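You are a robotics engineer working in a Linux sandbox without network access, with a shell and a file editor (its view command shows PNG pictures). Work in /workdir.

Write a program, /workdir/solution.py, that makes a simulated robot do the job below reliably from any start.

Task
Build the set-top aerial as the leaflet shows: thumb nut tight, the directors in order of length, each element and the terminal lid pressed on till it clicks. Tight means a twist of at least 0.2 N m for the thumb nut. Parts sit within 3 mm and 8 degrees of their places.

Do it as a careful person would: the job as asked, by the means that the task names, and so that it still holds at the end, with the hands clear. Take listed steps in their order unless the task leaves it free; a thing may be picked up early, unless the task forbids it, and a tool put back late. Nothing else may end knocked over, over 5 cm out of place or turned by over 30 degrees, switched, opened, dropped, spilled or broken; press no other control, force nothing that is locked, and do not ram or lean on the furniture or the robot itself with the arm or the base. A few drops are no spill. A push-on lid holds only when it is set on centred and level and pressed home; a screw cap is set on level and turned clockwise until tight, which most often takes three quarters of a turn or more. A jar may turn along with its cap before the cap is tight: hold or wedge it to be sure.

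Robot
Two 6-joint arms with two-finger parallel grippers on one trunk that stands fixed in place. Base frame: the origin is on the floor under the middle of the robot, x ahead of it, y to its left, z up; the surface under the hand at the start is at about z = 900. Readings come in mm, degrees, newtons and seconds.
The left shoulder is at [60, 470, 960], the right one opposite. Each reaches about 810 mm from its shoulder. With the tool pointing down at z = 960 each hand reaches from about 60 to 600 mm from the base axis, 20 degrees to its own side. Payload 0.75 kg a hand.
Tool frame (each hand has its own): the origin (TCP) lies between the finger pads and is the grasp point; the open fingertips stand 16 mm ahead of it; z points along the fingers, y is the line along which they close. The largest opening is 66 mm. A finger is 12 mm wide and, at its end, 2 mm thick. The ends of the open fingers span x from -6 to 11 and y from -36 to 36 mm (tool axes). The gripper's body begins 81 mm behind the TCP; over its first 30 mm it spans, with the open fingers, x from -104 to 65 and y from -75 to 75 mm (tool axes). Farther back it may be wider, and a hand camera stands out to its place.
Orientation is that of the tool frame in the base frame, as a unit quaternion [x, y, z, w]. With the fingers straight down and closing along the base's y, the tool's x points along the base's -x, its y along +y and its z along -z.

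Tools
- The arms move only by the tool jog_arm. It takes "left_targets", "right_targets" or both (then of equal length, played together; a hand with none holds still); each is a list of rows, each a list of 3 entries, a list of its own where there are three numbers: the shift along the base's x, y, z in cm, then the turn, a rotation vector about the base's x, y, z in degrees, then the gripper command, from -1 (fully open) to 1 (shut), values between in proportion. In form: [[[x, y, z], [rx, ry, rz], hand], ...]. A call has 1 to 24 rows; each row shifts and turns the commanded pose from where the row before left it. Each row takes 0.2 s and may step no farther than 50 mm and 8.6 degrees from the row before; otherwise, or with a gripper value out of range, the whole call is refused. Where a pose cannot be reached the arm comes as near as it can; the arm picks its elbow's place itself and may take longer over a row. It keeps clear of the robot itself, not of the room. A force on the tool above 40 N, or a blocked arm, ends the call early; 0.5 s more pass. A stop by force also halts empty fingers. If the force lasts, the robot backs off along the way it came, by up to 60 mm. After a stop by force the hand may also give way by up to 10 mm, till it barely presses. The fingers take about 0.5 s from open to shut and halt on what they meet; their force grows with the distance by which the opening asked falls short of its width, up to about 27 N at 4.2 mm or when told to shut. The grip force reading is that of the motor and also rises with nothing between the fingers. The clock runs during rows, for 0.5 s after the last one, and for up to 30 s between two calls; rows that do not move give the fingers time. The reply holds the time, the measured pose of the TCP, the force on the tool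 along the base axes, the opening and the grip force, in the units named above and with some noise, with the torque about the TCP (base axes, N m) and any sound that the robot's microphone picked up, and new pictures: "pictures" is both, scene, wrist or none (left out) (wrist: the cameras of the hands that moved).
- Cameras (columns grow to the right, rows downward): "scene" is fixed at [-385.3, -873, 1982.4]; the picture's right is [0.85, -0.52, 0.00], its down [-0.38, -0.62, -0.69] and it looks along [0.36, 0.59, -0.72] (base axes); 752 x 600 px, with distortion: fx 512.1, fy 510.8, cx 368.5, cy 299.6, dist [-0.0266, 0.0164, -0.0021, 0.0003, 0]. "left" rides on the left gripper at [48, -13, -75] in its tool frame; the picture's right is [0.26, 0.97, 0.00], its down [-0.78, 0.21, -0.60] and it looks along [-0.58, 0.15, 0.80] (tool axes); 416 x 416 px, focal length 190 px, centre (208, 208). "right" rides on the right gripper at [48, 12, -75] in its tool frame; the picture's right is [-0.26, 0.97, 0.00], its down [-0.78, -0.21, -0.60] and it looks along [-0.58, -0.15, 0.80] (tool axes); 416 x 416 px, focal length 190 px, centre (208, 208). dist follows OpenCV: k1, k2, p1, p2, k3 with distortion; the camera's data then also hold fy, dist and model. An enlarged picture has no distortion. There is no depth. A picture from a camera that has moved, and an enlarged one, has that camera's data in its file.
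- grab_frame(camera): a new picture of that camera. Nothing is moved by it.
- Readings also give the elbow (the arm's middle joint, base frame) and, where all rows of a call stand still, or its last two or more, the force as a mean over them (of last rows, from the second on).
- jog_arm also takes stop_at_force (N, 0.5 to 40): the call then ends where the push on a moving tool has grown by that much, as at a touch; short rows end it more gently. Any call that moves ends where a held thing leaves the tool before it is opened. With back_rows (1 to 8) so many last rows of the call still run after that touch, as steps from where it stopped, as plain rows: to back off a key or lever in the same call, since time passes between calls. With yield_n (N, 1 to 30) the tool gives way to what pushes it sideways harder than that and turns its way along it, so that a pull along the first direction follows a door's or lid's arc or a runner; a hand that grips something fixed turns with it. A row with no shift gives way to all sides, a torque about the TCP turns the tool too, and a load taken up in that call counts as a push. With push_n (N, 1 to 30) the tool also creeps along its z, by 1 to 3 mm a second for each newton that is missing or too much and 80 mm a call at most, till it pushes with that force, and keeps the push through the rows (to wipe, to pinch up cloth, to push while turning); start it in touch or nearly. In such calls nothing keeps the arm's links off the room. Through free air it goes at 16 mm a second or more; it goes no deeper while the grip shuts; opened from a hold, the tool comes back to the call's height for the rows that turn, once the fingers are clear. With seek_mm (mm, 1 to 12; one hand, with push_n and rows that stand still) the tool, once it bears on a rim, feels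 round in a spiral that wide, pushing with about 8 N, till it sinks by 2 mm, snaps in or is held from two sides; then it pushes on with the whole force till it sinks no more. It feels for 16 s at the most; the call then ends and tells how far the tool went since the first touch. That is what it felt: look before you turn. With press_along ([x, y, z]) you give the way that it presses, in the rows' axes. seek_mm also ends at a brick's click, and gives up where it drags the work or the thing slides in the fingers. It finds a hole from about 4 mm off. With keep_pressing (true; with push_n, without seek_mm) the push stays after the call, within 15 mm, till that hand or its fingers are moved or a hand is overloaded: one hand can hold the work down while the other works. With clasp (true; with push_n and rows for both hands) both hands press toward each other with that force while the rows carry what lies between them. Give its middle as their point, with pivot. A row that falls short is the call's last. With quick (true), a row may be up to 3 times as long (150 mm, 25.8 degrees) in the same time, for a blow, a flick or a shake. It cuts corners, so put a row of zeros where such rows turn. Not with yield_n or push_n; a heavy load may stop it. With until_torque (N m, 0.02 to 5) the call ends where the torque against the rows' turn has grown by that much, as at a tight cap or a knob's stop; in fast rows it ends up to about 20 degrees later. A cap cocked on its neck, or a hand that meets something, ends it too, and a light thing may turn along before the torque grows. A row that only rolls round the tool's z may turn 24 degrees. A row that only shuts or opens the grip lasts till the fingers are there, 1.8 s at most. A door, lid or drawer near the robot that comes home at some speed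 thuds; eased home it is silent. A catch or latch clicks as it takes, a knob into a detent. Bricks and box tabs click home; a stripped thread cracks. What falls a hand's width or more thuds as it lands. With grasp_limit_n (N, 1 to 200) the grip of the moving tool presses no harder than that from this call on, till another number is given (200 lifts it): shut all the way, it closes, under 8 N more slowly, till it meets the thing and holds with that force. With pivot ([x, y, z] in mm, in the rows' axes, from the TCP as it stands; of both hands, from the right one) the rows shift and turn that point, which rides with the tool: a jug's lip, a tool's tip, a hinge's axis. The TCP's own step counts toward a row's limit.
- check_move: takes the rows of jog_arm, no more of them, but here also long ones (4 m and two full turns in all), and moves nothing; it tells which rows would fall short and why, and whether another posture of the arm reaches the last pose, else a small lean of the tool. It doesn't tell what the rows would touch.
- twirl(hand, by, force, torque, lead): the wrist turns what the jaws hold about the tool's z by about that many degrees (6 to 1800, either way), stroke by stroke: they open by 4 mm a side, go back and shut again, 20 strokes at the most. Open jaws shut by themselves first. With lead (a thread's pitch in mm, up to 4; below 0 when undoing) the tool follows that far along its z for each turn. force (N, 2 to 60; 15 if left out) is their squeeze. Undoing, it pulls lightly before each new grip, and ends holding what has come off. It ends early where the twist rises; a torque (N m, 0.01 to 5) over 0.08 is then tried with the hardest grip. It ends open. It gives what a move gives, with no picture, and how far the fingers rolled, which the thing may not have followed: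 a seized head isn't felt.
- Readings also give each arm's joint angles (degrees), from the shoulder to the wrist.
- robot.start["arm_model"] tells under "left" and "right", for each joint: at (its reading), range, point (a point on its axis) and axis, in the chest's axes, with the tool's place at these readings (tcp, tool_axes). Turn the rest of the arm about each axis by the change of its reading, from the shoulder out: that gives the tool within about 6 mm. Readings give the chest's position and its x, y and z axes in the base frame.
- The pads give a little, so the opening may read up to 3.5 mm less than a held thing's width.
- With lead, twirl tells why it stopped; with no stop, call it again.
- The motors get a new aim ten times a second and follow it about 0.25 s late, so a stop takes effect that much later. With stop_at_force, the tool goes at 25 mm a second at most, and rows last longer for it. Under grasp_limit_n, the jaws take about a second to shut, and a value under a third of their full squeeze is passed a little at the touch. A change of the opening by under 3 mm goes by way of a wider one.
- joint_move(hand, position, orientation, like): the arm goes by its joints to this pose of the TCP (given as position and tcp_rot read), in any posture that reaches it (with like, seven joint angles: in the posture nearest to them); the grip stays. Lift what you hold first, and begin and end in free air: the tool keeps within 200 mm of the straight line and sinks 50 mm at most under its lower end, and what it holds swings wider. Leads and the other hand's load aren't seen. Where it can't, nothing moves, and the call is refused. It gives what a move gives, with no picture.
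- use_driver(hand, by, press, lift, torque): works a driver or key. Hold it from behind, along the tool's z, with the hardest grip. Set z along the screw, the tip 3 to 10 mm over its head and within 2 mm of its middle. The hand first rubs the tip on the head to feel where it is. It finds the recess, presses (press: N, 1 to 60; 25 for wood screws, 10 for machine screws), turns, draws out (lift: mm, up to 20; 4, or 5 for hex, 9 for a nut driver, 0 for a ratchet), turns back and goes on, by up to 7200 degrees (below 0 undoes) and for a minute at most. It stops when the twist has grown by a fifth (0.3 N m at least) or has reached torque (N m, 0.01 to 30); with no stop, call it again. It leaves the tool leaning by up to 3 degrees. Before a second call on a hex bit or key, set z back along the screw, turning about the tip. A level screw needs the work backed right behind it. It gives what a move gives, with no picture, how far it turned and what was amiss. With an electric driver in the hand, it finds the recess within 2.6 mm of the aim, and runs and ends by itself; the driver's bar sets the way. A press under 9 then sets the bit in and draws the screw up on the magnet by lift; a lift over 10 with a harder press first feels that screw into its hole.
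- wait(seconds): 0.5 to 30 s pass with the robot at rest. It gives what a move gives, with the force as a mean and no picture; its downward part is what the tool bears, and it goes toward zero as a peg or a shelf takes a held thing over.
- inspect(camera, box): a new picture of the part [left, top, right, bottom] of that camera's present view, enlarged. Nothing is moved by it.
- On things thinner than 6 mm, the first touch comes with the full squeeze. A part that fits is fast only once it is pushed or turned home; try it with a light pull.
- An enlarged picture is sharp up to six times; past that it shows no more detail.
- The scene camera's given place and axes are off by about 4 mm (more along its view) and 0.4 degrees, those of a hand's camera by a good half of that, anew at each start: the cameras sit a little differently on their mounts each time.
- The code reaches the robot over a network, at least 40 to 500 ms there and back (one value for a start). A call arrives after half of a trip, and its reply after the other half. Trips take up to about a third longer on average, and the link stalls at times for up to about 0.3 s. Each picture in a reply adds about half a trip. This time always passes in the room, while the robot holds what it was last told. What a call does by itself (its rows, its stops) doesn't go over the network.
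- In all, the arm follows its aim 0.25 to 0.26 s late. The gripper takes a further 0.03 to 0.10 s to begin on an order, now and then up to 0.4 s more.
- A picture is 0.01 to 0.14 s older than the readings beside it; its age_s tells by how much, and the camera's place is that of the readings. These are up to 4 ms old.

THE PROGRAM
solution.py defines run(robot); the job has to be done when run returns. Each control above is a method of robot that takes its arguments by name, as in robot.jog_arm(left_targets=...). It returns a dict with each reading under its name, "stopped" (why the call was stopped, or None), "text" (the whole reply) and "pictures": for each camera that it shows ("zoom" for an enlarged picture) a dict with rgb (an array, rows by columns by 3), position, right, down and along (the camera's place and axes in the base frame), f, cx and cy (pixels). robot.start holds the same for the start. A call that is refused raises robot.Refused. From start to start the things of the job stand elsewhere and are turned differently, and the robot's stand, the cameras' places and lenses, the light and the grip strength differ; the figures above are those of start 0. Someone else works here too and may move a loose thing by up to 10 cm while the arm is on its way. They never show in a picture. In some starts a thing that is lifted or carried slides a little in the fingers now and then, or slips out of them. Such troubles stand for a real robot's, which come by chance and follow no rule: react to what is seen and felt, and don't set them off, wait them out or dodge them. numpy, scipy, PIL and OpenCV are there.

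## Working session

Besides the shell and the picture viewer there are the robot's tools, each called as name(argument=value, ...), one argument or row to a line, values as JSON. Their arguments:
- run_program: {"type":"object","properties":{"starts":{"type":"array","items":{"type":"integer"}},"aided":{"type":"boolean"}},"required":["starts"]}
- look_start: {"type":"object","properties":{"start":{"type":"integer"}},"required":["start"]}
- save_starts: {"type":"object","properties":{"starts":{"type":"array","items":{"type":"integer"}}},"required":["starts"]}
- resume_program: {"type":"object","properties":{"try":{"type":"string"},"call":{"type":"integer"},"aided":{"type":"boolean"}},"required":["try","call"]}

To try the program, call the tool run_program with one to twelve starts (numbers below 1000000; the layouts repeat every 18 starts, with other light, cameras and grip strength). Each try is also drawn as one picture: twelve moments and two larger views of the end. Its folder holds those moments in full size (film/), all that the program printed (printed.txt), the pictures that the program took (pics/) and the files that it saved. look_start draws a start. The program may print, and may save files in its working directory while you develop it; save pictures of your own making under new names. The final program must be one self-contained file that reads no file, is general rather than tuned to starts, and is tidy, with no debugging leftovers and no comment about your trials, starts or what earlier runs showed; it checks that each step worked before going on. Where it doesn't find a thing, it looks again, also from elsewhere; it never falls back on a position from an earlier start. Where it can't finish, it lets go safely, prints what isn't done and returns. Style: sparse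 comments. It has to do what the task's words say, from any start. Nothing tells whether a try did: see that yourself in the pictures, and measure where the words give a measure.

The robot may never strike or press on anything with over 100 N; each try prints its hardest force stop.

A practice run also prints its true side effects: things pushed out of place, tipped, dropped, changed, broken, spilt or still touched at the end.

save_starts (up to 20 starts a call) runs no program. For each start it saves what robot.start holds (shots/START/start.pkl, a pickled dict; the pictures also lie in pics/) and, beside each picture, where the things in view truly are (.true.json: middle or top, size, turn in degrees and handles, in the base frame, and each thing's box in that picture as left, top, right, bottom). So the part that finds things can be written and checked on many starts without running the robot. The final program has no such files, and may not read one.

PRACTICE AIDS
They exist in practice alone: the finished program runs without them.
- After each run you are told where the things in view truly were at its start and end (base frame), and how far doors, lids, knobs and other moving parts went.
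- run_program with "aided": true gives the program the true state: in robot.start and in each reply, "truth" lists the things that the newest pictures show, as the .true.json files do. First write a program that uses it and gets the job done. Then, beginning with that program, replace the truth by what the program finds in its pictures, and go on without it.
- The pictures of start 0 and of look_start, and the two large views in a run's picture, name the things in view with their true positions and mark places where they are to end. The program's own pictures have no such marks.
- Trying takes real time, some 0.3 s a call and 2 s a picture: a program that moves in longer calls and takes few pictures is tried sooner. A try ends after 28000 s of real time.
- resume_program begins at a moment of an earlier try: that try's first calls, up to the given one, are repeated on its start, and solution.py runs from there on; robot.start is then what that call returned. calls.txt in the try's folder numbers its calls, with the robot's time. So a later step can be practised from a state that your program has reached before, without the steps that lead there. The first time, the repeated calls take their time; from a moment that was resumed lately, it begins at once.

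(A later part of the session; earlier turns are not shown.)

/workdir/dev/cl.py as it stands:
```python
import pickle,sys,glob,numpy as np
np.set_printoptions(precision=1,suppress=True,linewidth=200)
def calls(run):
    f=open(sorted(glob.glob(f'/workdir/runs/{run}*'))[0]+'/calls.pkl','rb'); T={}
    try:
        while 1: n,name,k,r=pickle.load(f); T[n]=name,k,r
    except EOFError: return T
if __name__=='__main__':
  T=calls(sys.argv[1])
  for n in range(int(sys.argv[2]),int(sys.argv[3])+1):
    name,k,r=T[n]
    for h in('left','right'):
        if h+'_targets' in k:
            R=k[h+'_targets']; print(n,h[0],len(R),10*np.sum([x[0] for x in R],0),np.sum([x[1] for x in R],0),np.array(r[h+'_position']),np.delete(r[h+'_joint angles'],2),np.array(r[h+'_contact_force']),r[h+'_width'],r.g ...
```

run_program(
  starts=[1812,1813,1814,1815,1816,1817,1818,1819,1820,1821,1822,1823],
  aided=false,
)

```text
start 1812: the program ran to its end; ended at 1760 s after 787 calls; force stops 0; side effects: none; picture: runs/035_start1812/film.png
truly, at the start (base frame, mm): aerial foot middle [518.0, -104.0, 923.0], turned 118.0 degrees; mast middle [497.0, -310.0, 971.0], turned -93.0 degrees; boom middle [328.0, 32.0, 907.0], turned -92.0 degrees; thumb nut middle [450.0, -310.0, 915.0], turned -90.0 degrees; reflector middle [455.0, -450.0, 954.0], turned -90.0 degrees; dipole middle [455.0, -390.0, 930.0], turned -90.0 degrees; director middle [477.0, 332.0, 926.0], turned -93.0 degrees; director middle [416.0, 486.0, 911.0], turned -109.0 degrees; director middle [473.0, 260.0, 926.0], turned -93.0 degrees; director middle [405.0, 162.0, 912.0], turned -155.0 degrees; director middle [281.0, 179.0, 911.0], turned -170.0 degrees; director middle [481.0, 404.0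, 926.0], turned -93.0 degrees; director middle [533.0, 158.0, 911.0], turned 90.0 degrees; terminal lid middle [357.0, -283.0, 916.0], turned 152.0 degrees; director board middle [477.0, 332.0, 912.0], turned -93.0 degrees; fittings board middle [455.0, -370.0, 915.0], turned -90.0 degrees
truly, at the end (base frame, mm): aerial foot middle [405.0, -118.0, 923.0], turned 85.0 degrees; mast middle [405.0, -118.0, 975.0], turned -95.0 degrees; boom middle [410.0, -69.0, 1015.0], turned 84.0 degrees; thumb nut middle [405.0, -118.0, 1030.0], turned -138.0 degrees; reflector middle [388.0, -278.0, 1054.0], turned -96.0 degrees; dipole middle [395.0, -216.0, 1030.0], turned 84.0 degrees; director middle [400.0, -161.0, 1026.0], turned 84.0 degrees; director middle [409.0, -77.0, 1026.0], turned 83.0 degrees; director middle [414.0, -33.0, 1025.0], turned -96.0 degrees; director middle [418.0, 10.0, 1025.0], turned -96.0 degrees; director middle [423.0, 54.0, 1025.0], turned -96.0 degrees; director middle [427.0, 98.0, 1025.0], turned 85.0 degrees; director middle [432.0, 141.0, 1025.0], turned 85.0 degrees; terminal lid middle [395.0, -216.0, 1047.0], turned -96.0 degrees; lid middle [490.0, -605.0, 1110.0], turned -90.0 degrees; fittings board middle [455.0, -370.0, 915.0], turned -90.0 degrees
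The aerial is built.

start 1813: the program ran to its end; ended at 1711 s after 826 calls; force stops 0; side effects: none; picture: runs/035_start1813/film.png
truly, at the start (base frame, mm): aerial foot middle [468.0, -69.0, 923.0], turned 84.0 degrees; mast middle [362.0, -271.0, 971.0], turned 68.0 degrees; boom middle [242.0, 54.0, 907.0], turned -92.0 degrees; thumb nut middle [263.0, -291.0, 915.0], turned -126.0 degrees; reflector middle [412.0, -422.0, 954.0], turned -82.0 degrees; dipole middle [403.0, -362.0, 930.0], turned -82.0 degrees; director middle [389.0, 520.0, 912.0], turned -173.0 degrees; director middle [315.0, 458.0, 916.0], turned -1.0 degrees; director middle [266.0, 258.0, 912.0], turned -2.0 degrees; director middle [421.0, 130.0, 911.0], turned 66.0 degrees; director middle [299.0, 42.0, 911.0], turned 17.0 degrees; director middle [408.0, 393.0, 926.0], turned -92.0 degrees; director middle [404.0, 285.0, 926.0], turned -92.0 degrees; terminal lid middle [309.0, -162.0, 908.0], turned -162.0 degrees; lid middle [440.0, -605.0, 1110.0], turned -90.0 degrees; water bottle middle [440.0, -605.0, 1006.0], turned -90.0 degrees
truly, at the end (base frame, mm): aerial foot middle [325.0, 54.0, 923.0], turned 87.0 degrees; mast middle [324.0, 54.0, 975.0], turned 87.0 degrees; boom middle [327.0, 104.0, 1015.0], turned 87.0 degrees; thumb nut middle [324.0, 54.0, 1030.0], turned 150.0 degrees; reflector middle [315.0, -106.0, 1054.0], turned 86.0 degrees; dipole middle [318.0, -44.0, 1030.0], turned 87.0 degrees; director middle [322.0, 12.0, 1026.0], turned 87.0 degrees; director middle [327.0, 96.0, 1025.0], turned -93.0 degrees; director middle [330.0, 140.0, 1025.0], turned 86.0 degrees; director middle [332.0, 184.0, 1025.0], turned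 88.0 degrees; director middle [335.0, 227.0, 1025.0], turned 87.0 degrees; director middle [337.0, 271.0, 1025.0], turned -93.0 degrees; director middle [340.0, 314.0, 1025.0], turned 87.0 degrees; terminal lid middle [318.0, -44.0, 1047.0], turned 87.0 degrees; lid middle [440.0, -605.0, 1110.0], turned -90.0 degrees; director board middle [405.0, 321.0, 912.0], turned -92.0 degrees
Trying again: the yellow is not where it was.
Trying again: the yellow is not where it was.
Trying again: the foot is not where it was.
The aerial is built.

start 1814: the program ran to its end; ended at 1934 s after 838 calls; force stops 0; side effects: none; picture: runs/035_start1814/film.png
truly, at the start (base frame, mm): aerial foot middle [496.0, -175.0, 923.0], turned -17.0 degrees; mast middle [387.0, -321.0, 963.0], turned -17.0 degrees; boom middle [328.0, -99.0, 907.0], turned -90.0 degrees; thumb nut middle [484.0, -304.0, 907.0], turned -93.0 degrees; reflector middle [455.0, -550.0, 954.0], turned -90.0 degrees; dipole middle [428.0, -506.0, 924.0], turned 89.0 degrees; director middle [310.0, 178.0, 912.0], turned -173.0 degrees; director middle [464.0, 325.0, 926.0], turned -89.0 degrees; director middle [496.0, 203.0, 919.0], turned 89.0 degrees; director middle [465.0, 253.0, 926.0], turned -89.0 degrees; director middle [504.0, 35.0, 911.0], turned 166.0 degrees; director middle [416.0, 385.0, 911.0], turned -92.0 degrees; director middle [439.0, 8.0, 911.0], turned -9.0 degrees; terminal lid middle [452.0, -617.0, 908.0], turned 7.0 degrees; director board middle [465.0, 217.0, 912.0], turned -89.0 degrees; fittings board middle [455.0, -470.0, 915.0], turned -90.0 degrees
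truly, at the end (base frame, mm): aerial foot middle [439.0, -141.0, 923.0], turned -99.0 degrees; mast middle [439.0, -141.0, 975.0], turned 82.0 degrees; boom middle [447.0, -91.0, 1015.0], turned 81.0 degrees; thumb nut middle [439.0, -141.0, 1030.0], turned -164.0 degrees; reflector middle [414.0, -298.0, 1054.0], turned 80.0 degrees; dipole middle [424.0, -237.0, 1030.0], turned -99.0 degrees; director middle [432.0, -182.0, 1026.0], turned -100.0 degrees; director middle [445.0, -99.0, 1026.0], turned 81.0 degrees; director middle [452.0, -56.0, 1025.0], turned -101.0 degrees; director middle [459.0, -12.0, 1025.0], turned -98.0 degrees; director middle [466.0, 31.0, 1025.0], turned -99.0 degrees; director middle [473.0, 75.0, 1025.0], turned -98.0 degrees; director middle [480.0, 117.0, 1025.0], turned 82.0 degrees; terminal lid middle [424.0, -237.0, 1047.0], turned 81.0 degrees; fittings board middle [454.0, -470.0, 915.0], turned -90.0 degrees; director board middle [467.0, 218.0, 912.0], turned -90.0 degrees
The aerial is built.

start 1815: the program ran to its end; ended at 2661 s after 1062 calls; force stops 0; side effects: none; picture: runs/035_start1815/film.png
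truly, at the start (base frame, mm): aerial foot middle [445.0, 15.0, 923.0], turned -118.0 degrees; mast middle [252.0, -366.0, 963.0], turned 22.0 degrees; boom middle [275.0, -5.0, 907.0], turned -90.0 degrees; thumb nut middle [232.0, -178.0, 907.0], turned -179.0 degrees; reflector middle [405.0, -450.0, 954.0], turned -90.0 degrees; dipole middle [456.0, -217.0, 915.0], turned -75.0 degrees; director middle [420.0, 320.0, 926.0], turned -90.0 degrees; director middle [420.0, 428.0, 926.0], turned -90.0 degrees; director middle [420.0, 248.0, 926.0], turned -90.0 degrees; director middle [420.0, 356.0, 926.0], turned -90.0 degrees; director middle [257.0, 175.0, 912.0], turned -1.0 degrees; director middle [420.0, 392.0, 926.0], turned -90.0 degrees; director middle [420.0, 284.0, 926.0], turned -90.0 degrees; terminal lid middle [464.0, -373.0, 916.0], turned 25.0 degrees; lid middle [440.0, -605.0, 1110.0], turned -90.0 degrees; water bottle middle [440.0, -605.0, 1006.0], turned -90.0 degrees
truly, at the end (base frame, mm): aerial foot middle [373.0, -109.0, 923.0], turned -94.0 degrees; mast middle [373.0, -109.0, 975.0], turned 86.0 degrees; boom middle [377.0, -59.0, 1015.0], turned 86.0 degrees; thumb nut middle [373.0, -109.0, 1030.0], turned 52.0 degrees; reflector middle [360.0, -269.0, 1054.0], turned -94.0 degrees; dipole middle [365.0, -207.0, 1030.0], turned -95.0 degrees; director middle [370.0, -151.0, 1026.0], turned -95.0 degrees; director middle [376.0, -67.0, 1025.0], turned 85.0 degrees; director middle [379.0, -24.0, 1025.0], turned 86.0 degrees; director middle [383.0, 20.0, 1025.0], turned 85.0 degrees; director middle [386.0, 64.0, 1025.0], turned -94.0 degrees; director middle [390.0, 108.0, 1025.0], turned -94.0 degrees; director middle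 [393.0, 151.0, 1025.0], turned 86.0 degrees; terminal lid middle [365.0, -207.0, 1047.0], turned -95.0 degrees; lid middle [440.0, -605.0, 1110.0], turned -90.0 degrees; fittings board middle [405.0, -370.0, 915.0], turned -90.0 degrees
Trying again: the dipole is not where it was.
Trying again: the red slipped out of the fingers.
Trying again: no free way for the right arm.
The aerial is built.

start 1816: the program ran to its end; ended at 1712 s after 841 calls; force stops 0; side effects: none; picture: runs/035_start1816/film.png
truly, at the start (base frame, mm): aerial foot middle [483.0, -37.0, 923.0], turned -70.0 degrees; mast middle [427.0, -573.0, 963.0], turned 41.0 degrees; boom middle [272.0, -50.0, 907.0], turned -91.0 degrees; thumb nut middle [354.0, -536.0, 907.0], turned 6.0 degrees; reflector middle [405.0, -500.0, 954.0], turned -90.0 degrees; dipole middle [303.0, -175.0, 916.0], turned 1.0 degrees; director middle [420.0, 270.0, 926.0], turned -90.0 degrees; director middle [420.0, 378.0, 926.0], turned -90.0 degrees; director middle [307.0, 83.0, 911.0], turned 2.0 degrees; director middle [378.0, 460.0, 911.0], turned 94.0 degrees; director middle [420.0, 162.0, 926.0], turned -90.0 degrees; director middle [420.0, 342.0, 926.0], turned -90.0 degrees; director middle [420.0, 234.0, 926.0], turned -90.0 degrees; terminal lid middle [386.0, -232.0, 908.0], turned -172.0 degrees; director board middle [420.0, 270.0, 912.0], turned -90.0 degrees; fittings board middle [405.0, -420.0, 915.0], turned -90.0 degrees
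truly, at the end (base frame, mm): aerial foot middle [411.0, -143.0, 923.0], turned -102.0 degrees; mast middle [411.0, -143.0, 975.0], turned -102.0 degrees; boom middle [421.0, -94.0, 1015.0], turned 78.0 degrees; reflector middle [376.0, -299.0, 1054.0], turned 78.0 degrees; dipole middle [390.0, -239.0, 1030.0], turned 77.0 degrees; director middle [402.0, -184.0, 1026.0], turned 77.0 degrees; director middle [420.0, -102.0, 1026.0], turned 78.0 degrees; director middle [429.0, -59.0, 1025.0], turned -103.0 degrees; director middle [438.0, -16.0, 1025.0], turned -102.0 degrees; director middle [448.0, 27.0, 1025.0], turned -103.0 degrees; director middle [457.0, 70.0, 1025.0], turned 78.0 degrees; director middle [466.0, 112.0, 1025.0], turned -102.0 degrees; terminal lid middle [390.0, -239.0, 1047.0], turned 78.0 degrees; fittings board middle [405.0, -420.0, 915.0], turned -90.0 degrees; director board middle [418.0, 269.0, 912.0], turned -90.0 degrees; lid middle [440.0, -655.0, 1110.0], turned -90.0 degrees
Trying again: the lid is not where it was.
The aerial is built.

start 1817: the program ran to its end; ended at 1845 s after 748 calls; force stops 0; side effects: none; picture: runs/035_start1817/film.png
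truly, at the start (base frame, mm): aerial foot middle [454.0, -45.0, 923.0], turned 14.0 degrees; mast middle [462.0, -554.0, 963.0], turned 146.0 degrees; boom middle [261.0, -58.0, 907.0], turned -87.0 degrees; thumb nut middle [413.0, -216.0, 907.0], turned 162.0 degrees; reflector middle [412.0, -493.0, 954.0], turned -88.0 degrees; dipole middle [363.0, -430.0, 923.0], turned -90.0 degrees; director middle [444.0, 258.0, 926.0], turned -88.0 degrees; director middle [381.0, 409.0, 911.0], turned -107.0 degrees; director middle [447.0, 186.0, 926.0], turned -88.0 degrees; director middle [442.0, 294.0, 926.0], turned -88.0 degrees; director middle [448.0, 150.0, 926.0], turned -88.0 degrees; director middle [441.0, 330.0, 926.0], turned -88.0 degrees; director middle [275.0, 254.0, 911.0], turned -21.0 degrees; terminal lid middle [322.0, -257.0, 908.0], turned 89.0 degrees; director board middle [444.0, 258.0, 912.0], turned -88.0 degrees; flat screwdriver middle [677.0, 337.0, 912.0], turned 32.0 degrees
truly, at the end (base frame, mm): aerial foot middle [354.0, -63.0, 923.0], turned 92.0 degrees; mast middle [354.0, -63.0, 975.0], turned -87.0 degrees; boom middle [351.0, -14.0, 1015.0], turned 93.0 degrees; thumb nut middle [354.0, -63.0, 1030.0], turned 108.0 degrees; reflector middle [361.0, -223.0, 1054.0], turned -87.0 degrees; dipole middle [358.0, -161.0, 1030.0], turned 92.0 degrees; director middle [355.0, -105.0, 1026.0], turned 92.0 degrees; director middle [351.0, -22.0, 1026.0], turned 93.0 degrees; director middle [349.0, 22.0, 1026.0], turned 93.0 degrees; director middle [347.0, 66.0, 1025.0], turned 92.0 degrees; director middle [345.0, 110.0, 1025.0], turned 92.0 degrees; director middle [343.0, 154.0, 1025.0], turned -86.0 degrees; director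 middle [341.0, 197.0, 1025.0], turned 93.0 degrees; terminal lid middle [358.0, -161.0, 1047.0], turned 93.0 degrees; fittings board middle [408.0, -414.0, 915.0], turned -88.0 degrees; lid middle [440.0, -655.0, 1110.0], turned -90.0 degrees
Trying again: the reflector is not where it was.
The aerial is built.

start 1818: the program ran to its end; ended at 1561 s after 752 calls; force stops 0; side effects: none; picture: runs/035_start1818/film.png
truly, at the start (base frame, mm): aerial foot middle [491.0, -126.0, 923.0], turned -93.0 degrees; mast middle [380.0, -294.0, 963.0], turned 172.0 degrees; boom middle [275.0, -155.0, 907.0], turned -90.0 degrees; thumb nut middle [404.0, -381.0, 907.0], turned 74.0 degrees; reflector middle [405.0, -600.0, 954.0], turned -90.0 degrees; dipole middle [482.0, -547.0, 923.0], turned -95.0 degrees; director middle [425.0, 161.0, 926.0], turned -86.0 degrees; director middle [417.0, 269.0, 926.0], turned -86.0 degrees; director middle [484.0, 90.0, 919.0], turned -85.0 degrees; director middle [422.0, 197.0, 926.0], turned -86.0 degrees; director middle [281.0, 69.0, 926.0], turned 3.0 degrees; director middle [420.0, 233.0, 926.0], turned -86.0 degrees; director middle [243.0, 50.0, 911.0], turned -177.0 degrees; terminal lid middle [397.0, -667.0, 908.0], turned 173.0 degrees; lid middle [440.0, -755.0, 1110.0], turned -90.0 degrees; enamel mug middle [320.0, -755.0, 940.0], turned 180.0 degrees
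truly, at the end (base frame, mm): aerial foot middle [410.0, -119.0, 923.0], turned -127.0 degrees; mast middle [410.0, -119.0, 975.0], turned -126.0 degrees; boom middle [439.0, -79.0, 1015.0], turned 54.0 degrees; thumb nut middle [410.0, -119.0, 1030.0], turned 120.0 degrees; reflector middle [316.0, -249.0, 1054.0], turned 54.0 degrees; dipole middle [352.0, -199.0, 1030.0], turned 54.0 degrees; director middle [385.0, -153.0, 1026.0], turned 54.0 degrees; director middle [434.0, -85.0, 1026.0], turned 54.0 degrees; director middle [460.0, -50.0, 1026.0], turned -126.0 degrees; director middle [486.0, -14.0, 1026.0], turned 54.0 degrees; director middle [511.0, 22.0, 1025.0], turned 54.0 degrees; director middle [537.0, 57.0, 1025.0], turned -126.0 degrees; director middle [562.0, 92.0, 1025.0], turned -126.0 degrees; terminal lid middle [352.0, -199.0, 1047.0], turned -126.0 degrees; fittings board middle [405.0, -520.0, 915.0], turned -90.0 degrees; director board middle [425.0, 161.0, 912.0], turned -86.0 degrees
The aerial is built.

start 1819: the program ran to its end; ended at 2130 s after 969 calls; force stops 0; side effects: none; picture: runs/035_start1819/film.png
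truly, at the start (base frame, mm): aerial foot middle [460.0, -178.0, 923.0], turned -95.0 degrees; mast middle [410.0, -350.0, 911.0], turned -169.0 degrees; boom middle [264.0, -139.0, 907.0], turned -94.0 degrees; thumb nut middle [324.0, -143.0, 907.0], turned 48.0 degrees; reflector middle [405.0, -600.0, 954.0], turned -90.0 degrees; dipole middle [405.0, -540.0, 930.0], turned -90.0 degrees; director middle [409.0, 162.0, 926.0], turned -88.0 degrees; director middle [343.0, 330.0, 911.0], turned -42.0 degrees; director middle [411.0, 90.0, 926.0], turned -88.0 degrees; director middle [232.0, 98.0, 911.0], turned -7.0 degrees; director middle [473.0, 16.0, 911.0], turned 80.0 degrees; director middle [407.0, 234.0, 926.0], turned -88.0 degrees; director middle [410.0, 126.0, 926.0], turned -88.0 degrees; terminal lid middle [344.0, -480.0, 916.0], turned 2.0 degrees; director board middle [409.0, 162.0, 912.0], turned -88.0 degrees; flat screwdriver middle [677.0, 237.0, 912.0], turned 32.0 degrees
truly, at the end (base frame, mm): aerial foot middle [377.0, -132.0, 923.0], turned -110.0 degrees; mast middle [377.0, -132.0, 975.0], turned 70.0 degrees; boom middle [394.0, -85.0, 1015.0], turned 70.0 degrees; thumb nut middle [377.0, -132.0, 1030.0], turned -42.0 degrees; reflector middle [321.0, -282.0, 1054.0], turned 69.0 degrees; dipole middle [342.0, -224.0, 1030.0], turned 70.0 degrees; director middle [362.0, -171.0, 1026.0], turned 69.0 degrees; director middle [391.0, -93.0, 1025.0], turned -110.0 degrees; director middle [407.0, -51.0, 1025.0], turned 68.0 degrees; director middle [422.0, -10.0, 1025.0], turned -110.0 degrees; director middle [437.0, 31.0, 1025.0], turned 70.0 degrees; director middle [453.0, 72.0, 1025.0], turned -110.0 degrees; director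 middle [468.0, 113.0, 1025.0], turned -111.0 degrees; terminal lid middle [342.0, -224.0, 1047.0], turned 70.0 degrees; fittings board middle [404.0, -520.0, 915.0], turned -90.0 degrees; director board middle [410.0, 162.0, 912.0], turned -88.0 degrees
Trying again: no free way for the right arm.
The aerial is built.

start 1820: the program ran to its end; ended at 1805 s after 789 calls; force stops 0; side effects: none; picture: runs/035_start1820/film.png
truly, at the start (base frame, mm): aerial foot middle [532.0, 41.0, 923.0], turned -103.0 degrees; mast middle [517.0, -136.0, 963.0], turned 33.0 degrees; boom middle [285.0, 43.0, 907.0], turned -89.0 degrees; thumb nut middle [306.0, -306.0, 909.0], turned 94.0 degrees; reflector middle [455.0, -400.0, 954.0], turned -90.0 degrees; dipole middle [455.0, -340.0, 930.0], turned -90.0 degrees; director middle [350.0, 44.0, 911.0], turned 161.0 degrees; director middle [405.0, 537.0, 911.0], turned -156.0 degrees; director middle [468.0, 284.0, 926.0], turned -86.0 degrees; director middle [461.0, 391.0, 926.0], turned -86.0 degrees; director middle [471.0, 248.0, 926.0], turned -86.0 degrees; director middle [459.0, 427.0, 926.0], turned -86.0 degrees; director middle [349.0, 233.0, 911.0], turned 175.0 degrees; terminal lid middle [316.0, -232.0, 916.0], turned 176.0 degrees; director board middle [464.0, 356.0, 912.0], turned -86.0 degrees; fittings board middle [455.0, -320.0, 915.0], turned -90.0 degrees
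truly, at the end (base frame, mm): aerial foot middle [376.0, 91.0, 923.0], turned -96.0 degrees; mast middle [376.0, 91.0, 975.0], turned 84.0 degrees; boom middle [381.0, 140.0, 1015.0], turned 84.0 degrees; thumb nut middle [376.0, 91.0, 1030.0], turned -151.0 degrees; reflector middle [358.0, -69.0, 1054.0], turned -98.0 degrees; dipole middle [365.0, -7.0, 1030.0], turned -96.0 degrees; director middle [371.0, 49.0, 1026.0], turned -96.0 degrees; director middle [380.0, 132.0, 1026.0], turned 83.0 degrees; director middle [385.0, 176.0, 1025.0], turned 84.0 degrees; director middle [390.0, 220.0, 1025.0], turned 84.0 degrees; director middle [395.0, 263.0, 1025.0], turned 84.0 degrees; director middle [400.0, 307.0, 1025.0], turned -96.0 degrees; director middle [404.0, 350.0, 1025.0], turned 83.0 degrees; terminal lid middle [365.0, -7.0, 1047.0], turned 84.0 degrees; lid middle [490.0, -555.0, 1110.0], turned -90.0 degrees; enamel mug middle [370.0, -555.0, 940.0], turned 180.0 degrees
The aerial is built.

start 1821: the program ran to its end; ended at 1935 s after 860 calls; force stops 0; side effects: none; picture: runs/035_start1821/film.png
truly, at the start (base frame, mm): aerial foot middle [511.0, -100.0, 923.0], turned -93.0 degrees; mast middle [445.0, -434.0, 971.0], turned 30.0 degrees; boom middle [319.0, -75.0, 907.0], turned -90.0 degrees; thumb nut middle [417.0, -335.0, 907.0], turned -131.0 degrees; reflector middle [431.0, -555.0, 954.0], turned -90.0 degrees; dipole middle [431.0, -495.0, 930.0], turned -90.0 degrees; director middle [489.0, 241.0, 926.0], turned -85.0 degrees; director middle [326.0, 213.0, 911.0], turned 170.0 degrees; director middle [495.0, 169.0, 926.0], turned -85.0 degrees; director middle [485.0, 277.0, 926.0],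 turned -85.0 degrees; director middle [445.0, 418.0, 911.0], turned -77.0 degrees; director middle [482.0, 313.0, 926.0], turned -85.0 degrees; director middle [372.0, 5.0, 912.0], turned -25.0 degrees; terminal lid middle [521.0, -290.0, 908.0], turned 96.0 degrees; kettle lid middle [378.0, -855.0, 1037.0], turned 180.0 degrees; lid middle [490.0, -705.0, 1110.0], turned -90.0 degrees
truly, at the end (base frame, mm): aerial foot middle [412.0, -133.0, 923.0], turned -94.0 degrees; mast middle [412.0, -133.0, 975.0], turned 86.0 degrees; boom middle [414.0, -84.0, 1015.0], turned 87.0 degrees; thumb nut middle [412.0, -133.0, 1030.0], turned -133.0 degrees; reflector middle [404.0, -294.0, 1054.0], turned -92.0 degrees; dipole middle [407.0, -232.0, 1030.0], turned 87.0 degrees; director middle [410.0, -176.0, 1026.0], turned 87.0 degrees; director middle [414.0, -92.0, 1025.0], turned 87.0 degrees; director middle [416.0, -48.0, 1025.0], turned 86.0 degrees; director middle [418.0, -4.0, 1025.0], turned 85.0 degrees; director middle [420.0, 40.0, 1025.0], turned -93.0 degrees; director middle [423.0, 84.0, 1025.0], turned 88.0 degrees; director middle [425.0, 127.0, 1025.0], turned -93.0 degrees; terminal lid middle [407.0, -232.0, 1047.0], turned 87.0 degrees; fittings board middle [431.0, -475.0, 915.0], turned -90.0 degrees; director board middle [489.0, 241.0, 912.0], turned -84.0 degrees
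The aerial is built.

start 1822: the program ran to its end; ended at 2025 s after 1052 calls; force stops 0; side effects: none; picture: runs/035_start1822/film.png
truly, at the start (base frame, mm): aerial foot middle [455.0, -132.0, 923.0], turned 176.0 degrees; mast middle [461.0, -329.0, 963.0], turned -87.0 degrees; boom middle [274.0, -101.0, 907.0], turned -90.0 degrees; thumb nut middle [474.0, -271.0, 907.0], turned -20.0 degrees; reflector middle [405.0, -550.0, 954.0], turned -90.0 degrees; dipole middle [383.0, -466.0, 924.0], turned 89.0 degrees; director middle [420.0, 220.0, 926.0], turned -90.0 degrees; director middle [420.0, 328.0, 926.0], turned -90.0 degrees; director middle [420.0, 148.0, 926.0], turned -90.0 degrees; director middle [277.0, 206.0, 911.0], turned -14.0 degrees; director middle [458.0, 104.0, 919.0], turned -98.0 degrees; director middle [402.0, 424.0, 911.0], turned 66.0 degrees; director middle [307.0, 31.0, 911.0], turned -55.0 degrees; terminal lid middle [408.0, -399.0, 916.0], turned 180.0 degrees; director board middle [420.0, 220.0, 912.0], turned -90.0 degrees; flat screwdriver middle [677.0, 287.0, 912.0], turned 32.0 degrees
truly, at the end (base frame, mm): aerial foot middle [388.0, -113.0, 923.0], turned -111.0 degrees; mast middle [388.0, -113.0, 975.0], turned -111.0 degrees; boom middle [405.0, -67.0, 1015.0], turned 69.0 degrees; thumb nut middle [388.0, -113.0, 1030.0], turned 89.0 degrees; reflector middle [331.0, -263.0, 1054.0], turned 69.0 degrees; dipole middle [353.0, -205.0, 1030.0], turned -111.0 degrees; director middle [372.0, -153.0, 1026.0], turned 69.0 degrees; director middle [402.0, -75.0, 1025.0], turned -110.0 degrees; director middle [418.0, -33.0, 1025.0], turned -111.0 degrees; director middle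 [433.0, 8.0, 1025.0], turned 70.0 degrees; director middle [449.0, 49.0, 1025.0], turned -111.0 degrees; director middle [464.0, 90.0, 1025.0], turned -110.0 degrees; director middle [480.0, 130.0, 1025.0], turned -110.0 degrees; terminal lid middle [353.0, -205.0, 1047.0], turned 69.0 degrees; fittings board middle [405.0, -470.0, 915.0], turned -90.0 degrees; director board middle [420.0, 220.0, 912.0], turned -90.0 degrees
Trying again: the nut does not get tight.
The aerial is built.

start 1823: the program ran to its end; ended at 1837 s after 854 calls; force stops 0; side effects: none; picture: runs/035_start1823/film.png
truly, at the start (base frame, mm): aerial foot middle [583.0, -43.0, 923.0], turned -114.0 degrees; mast middle [451.0, -293.0, 971.0], turned -1.0 degrees; boom middle [361.0, 115.0, 907.0], turned -87.0 degrees; thumb nut middle [386.0, -303.0, 911.0], turned 143.0 degrees; reflector middle [529.0, -434.0, 954.0], turned -92.0 degrees; dipole middle [531.0, -374.0, 930.0], turned -92.0 degrees; director middle [530.0, 346.0, 926.0], turned -89.0 degrees; director middle [543.0, 152.0, 912.0], turned 108.0 degrees; director middle [504.0, 296.0, 919.0], turned -86.0 degrees; director middle [529.0, 382.0, 926.0], turned -89.0 degrees; director middle [533.0, 238.0, 926.0], turned -89.0 degrees; director middle [494.0, 503.0, 913.0], turned 40.0 degrees; director middle [338.0, 118.0, 909.0], turned -168.0 degrees; terminal lid middle [515.0, -285.0, 916.0], turned 47.0 degrees; kettle lid middle [428.0, -755.0, 1037.0], turned 180.0 degrees; stove kettle middle [445.0, -755.0, 1012.0], turned 180.0 degrees
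truly, at the end (base frame, mm): aerial foot middle [464.0, -192.0, 923.0], turned -175.0 degrees; mast middle [464.0, -192.0, 975.0], turned 5.0 degrees; boom middle [414.0, -196.0, 1015.0], turned -175.0 degrees; thumb nut middle [464.0, -192.0, 1030.0], turned -61.0 degrees; reflector middle [624.0, -180.0, 1054.0], turned 4.0 degrees; dipole middle [562.0, -185.0, 1030.0], turned 4.0 degrees; director middle [506.0, -189.0, 1026.0], turned -175.0 degrees; director middle [422.0, -196.0, 1026.0], turned 5.0 degrees; director middle [379.0, -199.0, 1026.0], turned 4.0 degrees; director middle [335.0, -203.0, 1025.0], turned -175.0 degrees; director middle [291.0, -206.0, 1025.0], turned -177.0 degrees; director middle [247.0, -210.0, 1025.0], turned -175.0 degrees; director middle [204.0, -213.0, 1025.0], turned -177.0 degrees; terminal lid middle [562.0, -185.0, 1047.0], turned 4.0 degrees; lid middle [540.0, -605.0, 1110.0], turned -90.0 degrees; enamel mug middle [420.0, -605.0, 940.0], turned -180.0 degrees
Trying again: no free spot for the boom.
Trying again: no free spot for the boom.
Trying again: no free spot for the boom.
Trying again: no free spot for the boom.
The aerial is built.
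```

```bash
cd /workdir; ls runs/035_start1822 runs/035_start1822/film; ls runs/035_start1822/pics | wc -l; head -30 runs/035_start1822/calls.txt; grep -ci click runs/035*/calls.txt; cat dev/t_nut2.py
```

```text
runs/035_start1822:
calls.txt
film
film.png
pics
printed.txt
solution.py

runs/035_start1822/film:
00_0s.png
01_38s.png
02_156s.png
03_226s.png
04_321s.png
05_461s.png
06_731s.png
07_1007s.png
08_1241s.png
09_1455s.png
10_1797s.png
11_2025s.png
462
1 2.0 s jog_arm
2 2.1 s grab_frame
3 2.2 s grab_frame
4 6.0 s jog_arm
5 6.1 s grab_frame
6 6.2 s grab_frame
7 8.5 s jog_arm
8 8.7 s grab_frame
9 8.8 s grab_frame
10 10.9 s jog_arm
11 11.1 s grab_frame
12 11.2 s grab_frame
13 13.4 s jog_arm
14 13.5 s grab_frame
15 13.7 s grab_frame
16 17.4 s jog_arm
17 17.5 s grab_frame
18 17.7 s grab_frame
19 19.8 s jog_arm
20 19.9 s grab_frame
21 20.1 s grab_frame
22 22.4 s jog_arm
23 22.5 s grab_frame
24 22.7 s grab_frame
25 26.7 s jog_arm
26 26.9 s grab_frame
27 27.0 s grab_frame
28 29.1 s jog_arm
29 29.2 s grab_frame
30 29.4 s grab_frame
runs/035_start1812/calls.txt:0
runs/035_start1813/calls.txt:0
runs/035_start1814/calls.txt:0
runs/035_start1815/calls.txt:0
runs/035_start1816/calls.txt:0
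runs/035_start1817/calls.txt:0
runs/035_start1818/calls.txt:0
runs/035_start1819/calls.txt:0
runs/035_start1820/calls.txt:0
runs/035_start1821/calls.txt:0
runs/035_start1822/calls.txt:0
runs/035_start1823/calls.txt:0
from cl import *
import os
for R in sorted(sum((glob.glob(f'/workdir/runs/{a}') for a in sys.argv[1:]),[])):
    run=os.path.basename(R); T=calls(run); last=None; tot=0; Y={}; P=[]; Z=[]
    N=[n for n in T if 'until_torque' in T[n][1] or T[n][0]=='wait']
    if not N: continue
    for n,(name,k,r) in T.items():
        for t in r.get('truth') or (): Y[t['name']]=t
        if n>N[-1]+1 or 'thumb nut' not in Y or 'aerial foot' not in Y: continue
        nut,foot=Y['thumb nut'],Y['aerial foot']
        if last is None and not(n>N[0]-60 and 1030<nut['centre'][2]<1039 and np.hypot(*np.subtract(nut['centre'],foot['centre'])[:2])<8): continue
        y=nut['yaw']-foot['yaw']
        if last is not None: lo=60 if 'until_torque' in k else 200; tot+=(last-y+lo)%360-lo
        else: z0=nut['foot_top_z']
        last=y
        if 'until_torque' in k: h='right' if 'right_targets' in k else 'left'
        if name=='wait': P.append((tot,r[h+'_moment'][2]))
    P=np.array(P).reshape(-1,3,2).mean(1); up=np.r_[False,np.diff(np.maximum.accumulate(P[:,0]))>2.5]
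    print(run[9:],z0,nut['foot_top_z'],' '.join(f'{a:.0f}:{b*100:.0f}' for a,b in P[up]),'end',tot)
```

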